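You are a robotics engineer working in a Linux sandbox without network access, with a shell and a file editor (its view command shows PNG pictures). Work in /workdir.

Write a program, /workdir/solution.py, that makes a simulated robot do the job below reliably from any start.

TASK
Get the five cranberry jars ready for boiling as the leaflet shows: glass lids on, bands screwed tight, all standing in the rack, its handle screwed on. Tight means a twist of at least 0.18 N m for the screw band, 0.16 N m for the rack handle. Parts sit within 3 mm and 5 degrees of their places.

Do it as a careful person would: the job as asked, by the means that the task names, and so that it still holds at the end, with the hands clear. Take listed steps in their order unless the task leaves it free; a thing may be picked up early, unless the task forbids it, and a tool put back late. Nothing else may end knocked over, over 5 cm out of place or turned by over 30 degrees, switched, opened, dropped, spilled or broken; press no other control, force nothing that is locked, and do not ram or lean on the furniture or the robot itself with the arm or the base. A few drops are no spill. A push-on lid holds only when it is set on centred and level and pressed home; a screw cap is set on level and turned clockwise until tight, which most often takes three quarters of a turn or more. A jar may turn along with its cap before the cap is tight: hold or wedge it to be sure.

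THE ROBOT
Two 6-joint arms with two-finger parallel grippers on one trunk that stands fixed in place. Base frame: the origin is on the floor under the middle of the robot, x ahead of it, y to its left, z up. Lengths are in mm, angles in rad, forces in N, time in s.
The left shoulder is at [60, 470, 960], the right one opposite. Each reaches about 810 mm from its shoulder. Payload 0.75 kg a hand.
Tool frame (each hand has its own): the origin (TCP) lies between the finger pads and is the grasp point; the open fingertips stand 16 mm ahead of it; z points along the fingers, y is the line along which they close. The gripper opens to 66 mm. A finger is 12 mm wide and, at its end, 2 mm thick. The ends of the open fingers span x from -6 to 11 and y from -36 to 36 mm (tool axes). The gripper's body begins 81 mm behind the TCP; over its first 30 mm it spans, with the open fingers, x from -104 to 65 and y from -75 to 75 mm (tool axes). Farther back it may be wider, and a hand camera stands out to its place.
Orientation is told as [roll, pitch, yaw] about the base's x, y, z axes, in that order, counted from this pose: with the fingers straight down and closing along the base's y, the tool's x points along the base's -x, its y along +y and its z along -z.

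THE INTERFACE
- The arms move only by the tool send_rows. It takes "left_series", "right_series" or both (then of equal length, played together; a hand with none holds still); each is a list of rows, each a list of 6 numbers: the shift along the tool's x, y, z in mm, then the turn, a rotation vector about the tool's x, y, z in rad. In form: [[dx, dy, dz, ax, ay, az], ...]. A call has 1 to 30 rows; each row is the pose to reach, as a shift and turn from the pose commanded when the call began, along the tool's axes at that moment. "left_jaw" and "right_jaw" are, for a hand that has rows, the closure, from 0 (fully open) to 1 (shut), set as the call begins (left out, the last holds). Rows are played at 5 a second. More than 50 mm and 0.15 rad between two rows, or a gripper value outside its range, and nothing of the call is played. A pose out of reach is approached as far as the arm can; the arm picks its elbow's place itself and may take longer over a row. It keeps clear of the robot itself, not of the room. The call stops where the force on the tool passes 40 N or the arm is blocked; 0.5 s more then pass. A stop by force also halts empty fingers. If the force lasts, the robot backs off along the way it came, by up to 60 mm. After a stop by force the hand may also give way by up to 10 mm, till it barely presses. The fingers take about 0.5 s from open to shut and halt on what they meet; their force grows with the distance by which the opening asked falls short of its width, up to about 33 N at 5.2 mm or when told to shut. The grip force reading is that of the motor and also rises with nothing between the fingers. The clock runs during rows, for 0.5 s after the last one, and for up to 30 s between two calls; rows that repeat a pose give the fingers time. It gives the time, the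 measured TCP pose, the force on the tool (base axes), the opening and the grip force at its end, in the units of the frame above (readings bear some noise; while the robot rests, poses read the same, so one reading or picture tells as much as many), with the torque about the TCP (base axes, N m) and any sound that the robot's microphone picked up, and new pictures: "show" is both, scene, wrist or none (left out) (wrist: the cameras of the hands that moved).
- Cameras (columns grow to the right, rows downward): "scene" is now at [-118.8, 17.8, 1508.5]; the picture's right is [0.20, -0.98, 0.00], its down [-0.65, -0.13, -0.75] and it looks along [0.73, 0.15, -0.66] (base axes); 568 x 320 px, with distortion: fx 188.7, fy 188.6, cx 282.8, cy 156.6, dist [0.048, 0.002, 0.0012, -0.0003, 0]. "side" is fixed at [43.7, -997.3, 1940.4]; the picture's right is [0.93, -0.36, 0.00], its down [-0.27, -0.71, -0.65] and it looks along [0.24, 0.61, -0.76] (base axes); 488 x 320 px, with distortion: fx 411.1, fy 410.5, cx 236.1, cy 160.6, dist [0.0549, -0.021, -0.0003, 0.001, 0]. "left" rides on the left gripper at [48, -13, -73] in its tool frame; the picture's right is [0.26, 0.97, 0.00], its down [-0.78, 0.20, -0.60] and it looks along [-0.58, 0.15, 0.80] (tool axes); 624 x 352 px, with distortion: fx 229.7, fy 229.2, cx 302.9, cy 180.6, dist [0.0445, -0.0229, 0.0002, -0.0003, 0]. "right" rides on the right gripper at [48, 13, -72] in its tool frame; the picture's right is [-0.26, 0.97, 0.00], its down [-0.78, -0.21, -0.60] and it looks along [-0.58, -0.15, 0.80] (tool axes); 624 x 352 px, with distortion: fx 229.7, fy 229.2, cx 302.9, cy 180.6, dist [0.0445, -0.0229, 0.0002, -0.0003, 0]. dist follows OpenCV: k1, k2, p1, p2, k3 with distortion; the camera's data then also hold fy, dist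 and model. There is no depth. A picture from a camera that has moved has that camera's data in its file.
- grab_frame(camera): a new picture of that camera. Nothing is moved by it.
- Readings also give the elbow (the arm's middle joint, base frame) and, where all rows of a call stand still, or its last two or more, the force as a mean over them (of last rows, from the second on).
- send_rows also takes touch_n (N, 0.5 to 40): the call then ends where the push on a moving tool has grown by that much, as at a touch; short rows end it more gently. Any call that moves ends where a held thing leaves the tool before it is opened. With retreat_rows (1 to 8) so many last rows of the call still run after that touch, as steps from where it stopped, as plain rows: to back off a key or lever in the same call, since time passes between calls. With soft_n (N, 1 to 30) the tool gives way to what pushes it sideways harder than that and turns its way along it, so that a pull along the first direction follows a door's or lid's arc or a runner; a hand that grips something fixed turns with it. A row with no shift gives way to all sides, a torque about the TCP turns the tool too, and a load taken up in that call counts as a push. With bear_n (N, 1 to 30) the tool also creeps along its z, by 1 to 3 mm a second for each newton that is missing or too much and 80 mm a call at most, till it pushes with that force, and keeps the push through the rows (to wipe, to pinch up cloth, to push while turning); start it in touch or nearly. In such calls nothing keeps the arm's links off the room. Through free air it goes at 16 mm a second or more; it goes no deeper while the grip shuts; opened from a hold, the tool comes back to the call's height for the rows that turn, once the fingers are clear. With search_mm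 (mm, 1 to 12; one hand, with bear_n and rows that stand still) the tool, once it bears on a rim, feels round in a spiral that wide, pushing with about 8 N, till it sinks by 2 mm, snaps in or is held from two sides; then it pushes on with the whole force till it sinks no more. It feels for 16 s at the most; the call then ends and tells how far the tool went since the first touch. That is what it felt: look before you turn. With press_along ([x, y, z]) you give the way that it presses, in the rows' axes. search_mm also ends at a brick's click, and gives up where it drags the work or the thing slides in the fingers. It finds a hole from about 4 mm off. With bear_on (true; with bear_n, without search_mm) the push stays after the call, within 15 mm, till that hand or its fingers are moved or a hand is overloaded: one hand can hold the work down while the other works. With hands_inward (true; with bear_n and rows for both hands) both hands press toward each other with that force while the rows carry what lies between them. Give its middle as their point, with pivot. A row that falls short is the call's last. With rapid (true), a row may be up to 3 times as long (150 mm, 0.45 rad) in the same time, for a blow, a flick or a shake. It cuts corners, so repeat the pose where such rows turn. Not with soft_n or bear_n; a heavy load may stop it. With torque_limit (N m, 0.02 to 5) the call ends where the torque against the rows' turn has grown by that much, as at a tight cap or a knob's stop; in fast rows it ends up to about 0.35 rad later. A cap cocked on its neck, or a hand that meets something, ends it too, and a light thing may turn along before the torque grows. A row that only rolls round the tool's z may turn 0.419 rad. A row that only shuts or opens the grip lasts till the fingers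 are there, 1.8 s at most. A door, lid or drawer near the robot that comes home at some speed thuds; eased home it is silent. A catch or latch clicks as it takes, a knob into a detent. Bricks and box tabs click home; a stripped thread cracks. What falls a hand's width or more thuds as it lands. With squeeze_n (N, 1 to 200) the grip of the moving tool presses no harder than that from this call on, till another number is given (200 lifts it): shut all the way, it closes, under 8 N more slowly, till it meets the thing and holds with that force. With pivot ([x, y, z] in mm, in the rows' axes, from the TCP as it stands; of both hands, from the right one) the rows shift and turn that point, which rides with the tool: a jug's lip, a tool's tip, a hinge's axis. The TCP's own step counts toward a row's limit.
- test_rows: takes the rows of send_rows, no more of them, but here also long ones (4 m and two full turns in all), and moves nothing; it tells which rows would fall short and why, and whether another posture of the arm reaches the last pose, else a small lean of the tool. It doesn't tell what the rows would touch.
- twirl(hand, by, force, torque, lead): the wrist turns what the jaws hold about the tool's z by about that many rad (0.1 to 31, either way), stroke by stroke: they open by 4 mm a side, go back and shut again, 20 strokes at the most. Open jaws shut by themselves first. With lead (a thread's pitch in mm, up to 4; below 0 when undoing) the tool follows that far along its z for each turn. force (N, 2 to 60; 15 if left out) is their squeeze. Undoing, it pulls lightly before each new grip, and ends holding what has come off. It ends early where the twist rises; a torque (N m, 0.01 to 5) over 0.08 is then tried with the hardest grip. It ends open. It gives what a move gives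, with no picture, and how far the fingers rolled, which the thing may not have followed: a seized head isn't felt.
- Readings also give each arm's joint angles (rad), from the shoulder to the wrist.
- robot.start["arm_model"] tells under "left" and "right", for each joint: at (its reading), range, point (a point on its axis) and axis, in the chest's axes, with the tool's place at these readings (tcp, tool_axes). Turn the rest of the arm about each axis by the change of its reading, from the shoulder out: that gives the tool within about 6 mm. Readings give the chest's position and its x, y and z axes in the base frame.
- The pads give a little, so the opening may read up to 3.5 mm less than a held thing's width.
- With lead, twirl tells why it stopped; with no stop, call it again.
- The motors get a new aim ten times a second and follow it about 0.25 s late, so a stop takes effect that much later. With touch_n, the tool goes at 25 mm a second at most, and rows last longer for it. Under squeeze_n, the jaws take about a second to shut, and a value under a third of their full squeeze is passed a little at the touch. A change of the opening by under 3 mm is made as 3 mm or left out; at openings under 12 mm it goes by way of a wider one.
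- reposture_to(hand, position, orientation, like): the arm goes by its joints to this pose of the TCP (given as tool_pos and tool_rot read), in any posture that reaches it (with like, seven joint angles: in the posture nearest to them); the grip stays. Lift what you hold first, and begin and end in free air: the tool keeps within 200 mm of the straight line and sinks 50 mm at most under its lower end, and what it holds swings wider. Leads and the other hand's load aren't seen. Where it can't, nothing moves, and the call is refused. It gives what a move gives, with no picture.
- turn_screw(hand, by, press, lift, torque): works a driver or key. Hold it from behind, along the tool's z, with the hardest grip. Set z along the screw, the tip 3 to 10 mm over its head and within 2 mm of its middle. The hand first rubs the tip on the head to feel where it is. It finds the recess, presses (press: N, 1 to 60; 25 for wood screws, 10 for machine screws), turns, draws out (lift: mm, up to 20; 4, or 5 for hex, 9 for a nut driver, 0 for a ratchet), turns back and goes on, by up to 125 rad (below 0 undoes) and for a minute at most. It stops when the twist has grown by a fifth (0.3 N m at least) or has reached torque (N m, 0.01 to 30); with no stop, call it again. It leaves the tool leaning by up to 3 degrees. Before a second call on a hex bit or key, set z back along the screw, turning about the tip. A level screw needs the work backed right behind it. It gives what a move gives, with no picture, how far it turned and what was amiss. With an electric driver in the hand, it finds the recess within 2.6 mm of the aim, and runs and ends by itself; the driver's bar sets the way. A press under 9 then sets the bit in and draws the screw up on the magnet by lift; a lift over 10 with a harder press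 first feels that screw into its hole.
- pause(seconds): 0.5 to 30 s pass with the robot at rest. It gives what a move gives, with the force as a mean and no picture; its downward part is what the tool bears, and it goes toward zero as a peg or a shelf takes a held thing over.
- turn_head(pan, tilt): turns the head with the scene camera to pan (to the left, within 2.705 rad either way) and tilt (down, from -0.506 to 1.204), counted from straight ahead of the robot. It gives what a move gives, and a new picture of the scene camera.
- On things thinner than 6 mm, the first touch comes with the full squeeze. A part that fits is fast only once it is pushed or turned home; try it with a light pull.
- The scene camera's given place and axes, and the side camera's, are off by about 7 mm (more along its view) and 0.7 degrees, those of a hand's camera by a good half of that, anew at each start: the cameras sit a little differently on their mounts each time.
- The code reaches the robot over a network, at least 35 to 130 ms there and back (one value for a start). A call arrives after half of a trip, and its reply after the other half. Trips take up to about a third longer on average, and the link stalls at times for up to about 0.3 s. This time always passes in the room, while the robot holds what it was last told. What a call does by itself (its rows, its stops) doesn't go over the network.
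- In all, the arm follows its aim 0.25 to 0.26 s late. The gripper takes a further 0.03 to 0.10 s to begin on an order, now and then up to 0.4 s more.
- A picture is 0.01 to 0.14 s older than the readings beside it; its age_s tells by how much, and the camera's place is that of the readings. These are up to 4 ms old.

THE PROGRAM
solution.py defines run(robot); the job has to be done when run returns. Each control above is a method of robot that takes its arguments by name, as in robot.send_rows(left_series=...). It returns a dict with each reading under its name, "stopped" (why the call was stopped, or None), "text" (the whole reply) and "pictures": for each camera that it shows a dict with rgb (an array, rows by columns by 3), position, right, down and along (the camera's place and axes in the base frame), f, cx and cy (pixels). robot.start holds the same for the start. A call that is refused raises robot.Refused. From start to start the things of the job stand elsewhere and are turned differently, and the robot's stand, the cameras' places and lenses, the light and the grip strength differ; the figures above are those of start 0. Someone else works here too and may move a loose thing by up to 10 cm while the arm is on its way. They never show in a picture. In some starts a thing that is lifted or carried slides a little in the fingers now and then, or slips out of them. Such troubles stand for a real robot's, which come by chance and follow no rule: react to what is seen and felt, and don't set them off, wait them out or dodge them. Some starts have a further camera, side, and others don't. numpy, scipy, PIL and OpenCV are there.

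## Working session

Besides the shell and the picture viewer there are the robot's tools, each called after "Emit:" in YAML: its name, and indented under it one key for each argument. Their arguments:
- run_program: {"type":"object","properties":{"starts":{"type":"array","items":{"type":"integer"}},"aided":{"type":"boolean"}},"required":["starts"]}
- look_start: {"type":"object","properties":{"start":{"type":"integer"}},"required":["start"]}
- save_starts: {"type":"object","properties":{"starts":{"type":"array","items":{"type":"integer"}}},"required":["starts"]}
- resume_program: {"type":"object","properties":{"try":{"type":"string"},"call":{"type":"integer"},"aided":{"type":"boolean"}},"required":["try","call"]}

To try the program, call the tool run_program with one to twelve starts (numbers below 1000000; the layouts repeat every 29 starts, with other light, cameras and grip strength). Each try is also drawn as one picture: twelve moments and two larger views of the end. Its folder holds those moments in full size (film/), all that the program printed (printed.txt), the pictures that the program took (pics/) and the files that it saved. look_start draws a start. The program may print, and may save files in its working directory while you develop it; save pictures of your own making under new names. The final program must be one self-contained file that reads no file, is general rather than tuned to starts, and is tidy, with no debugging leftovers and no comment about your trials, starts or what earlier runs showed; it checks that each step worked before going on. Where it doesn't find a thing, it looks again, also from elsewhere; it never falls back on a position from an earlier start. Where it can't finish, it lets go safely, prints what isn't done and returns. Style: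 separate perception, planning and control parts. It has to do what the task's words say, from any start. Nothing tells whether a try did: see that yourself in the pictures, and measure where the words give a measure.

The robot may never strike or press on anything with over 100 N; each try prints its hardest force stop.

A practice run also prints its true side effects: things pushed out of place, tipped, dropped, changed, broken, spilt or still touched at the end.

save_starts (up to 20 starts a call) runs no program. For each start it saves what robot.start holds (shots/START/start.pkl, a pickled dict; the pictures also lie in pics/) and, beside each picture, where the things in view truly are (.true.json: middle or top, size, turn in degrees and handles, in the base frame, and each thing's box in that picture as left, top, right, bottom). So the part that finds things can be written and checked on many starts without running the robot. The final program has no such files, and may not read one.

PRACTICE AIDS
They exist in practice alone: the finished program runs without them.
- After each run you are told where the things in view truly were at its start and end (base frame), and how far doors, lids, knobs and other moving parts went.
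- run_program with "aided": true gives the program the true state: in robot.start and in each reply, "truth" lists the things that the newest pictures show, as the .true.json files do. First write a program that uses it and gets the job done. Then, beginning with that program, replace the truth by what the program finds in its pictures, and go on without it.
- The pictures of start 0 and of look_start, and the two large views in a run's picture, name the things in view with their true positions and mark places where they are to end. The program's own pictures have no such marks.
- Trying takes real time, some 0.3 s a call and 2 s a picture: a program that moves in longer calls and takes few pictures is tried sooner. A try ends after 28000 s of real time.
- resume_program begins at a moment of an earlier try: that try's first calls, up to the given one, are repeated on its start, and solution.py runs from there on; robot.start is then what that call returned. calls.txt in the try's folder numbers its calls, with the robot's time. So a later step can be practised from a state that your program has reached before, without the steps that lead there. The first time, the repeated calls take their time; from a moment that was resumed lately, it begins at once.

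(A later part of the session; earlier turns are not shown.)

View /workdir/view/a.png

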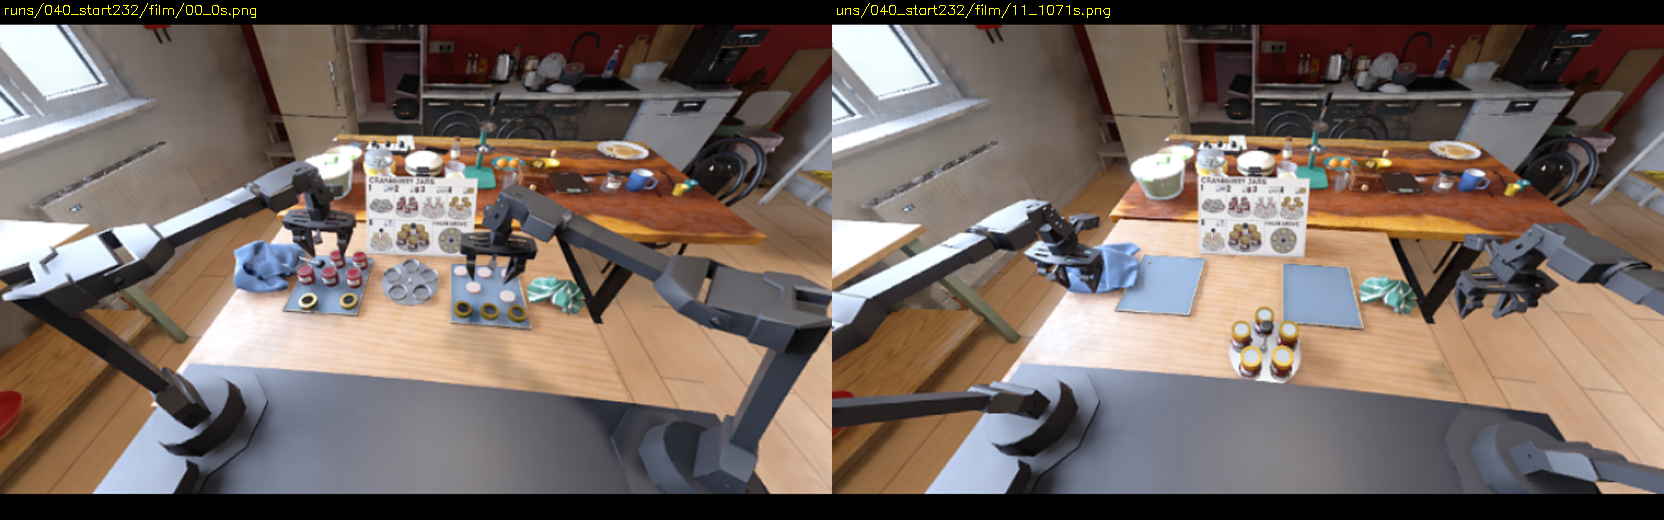

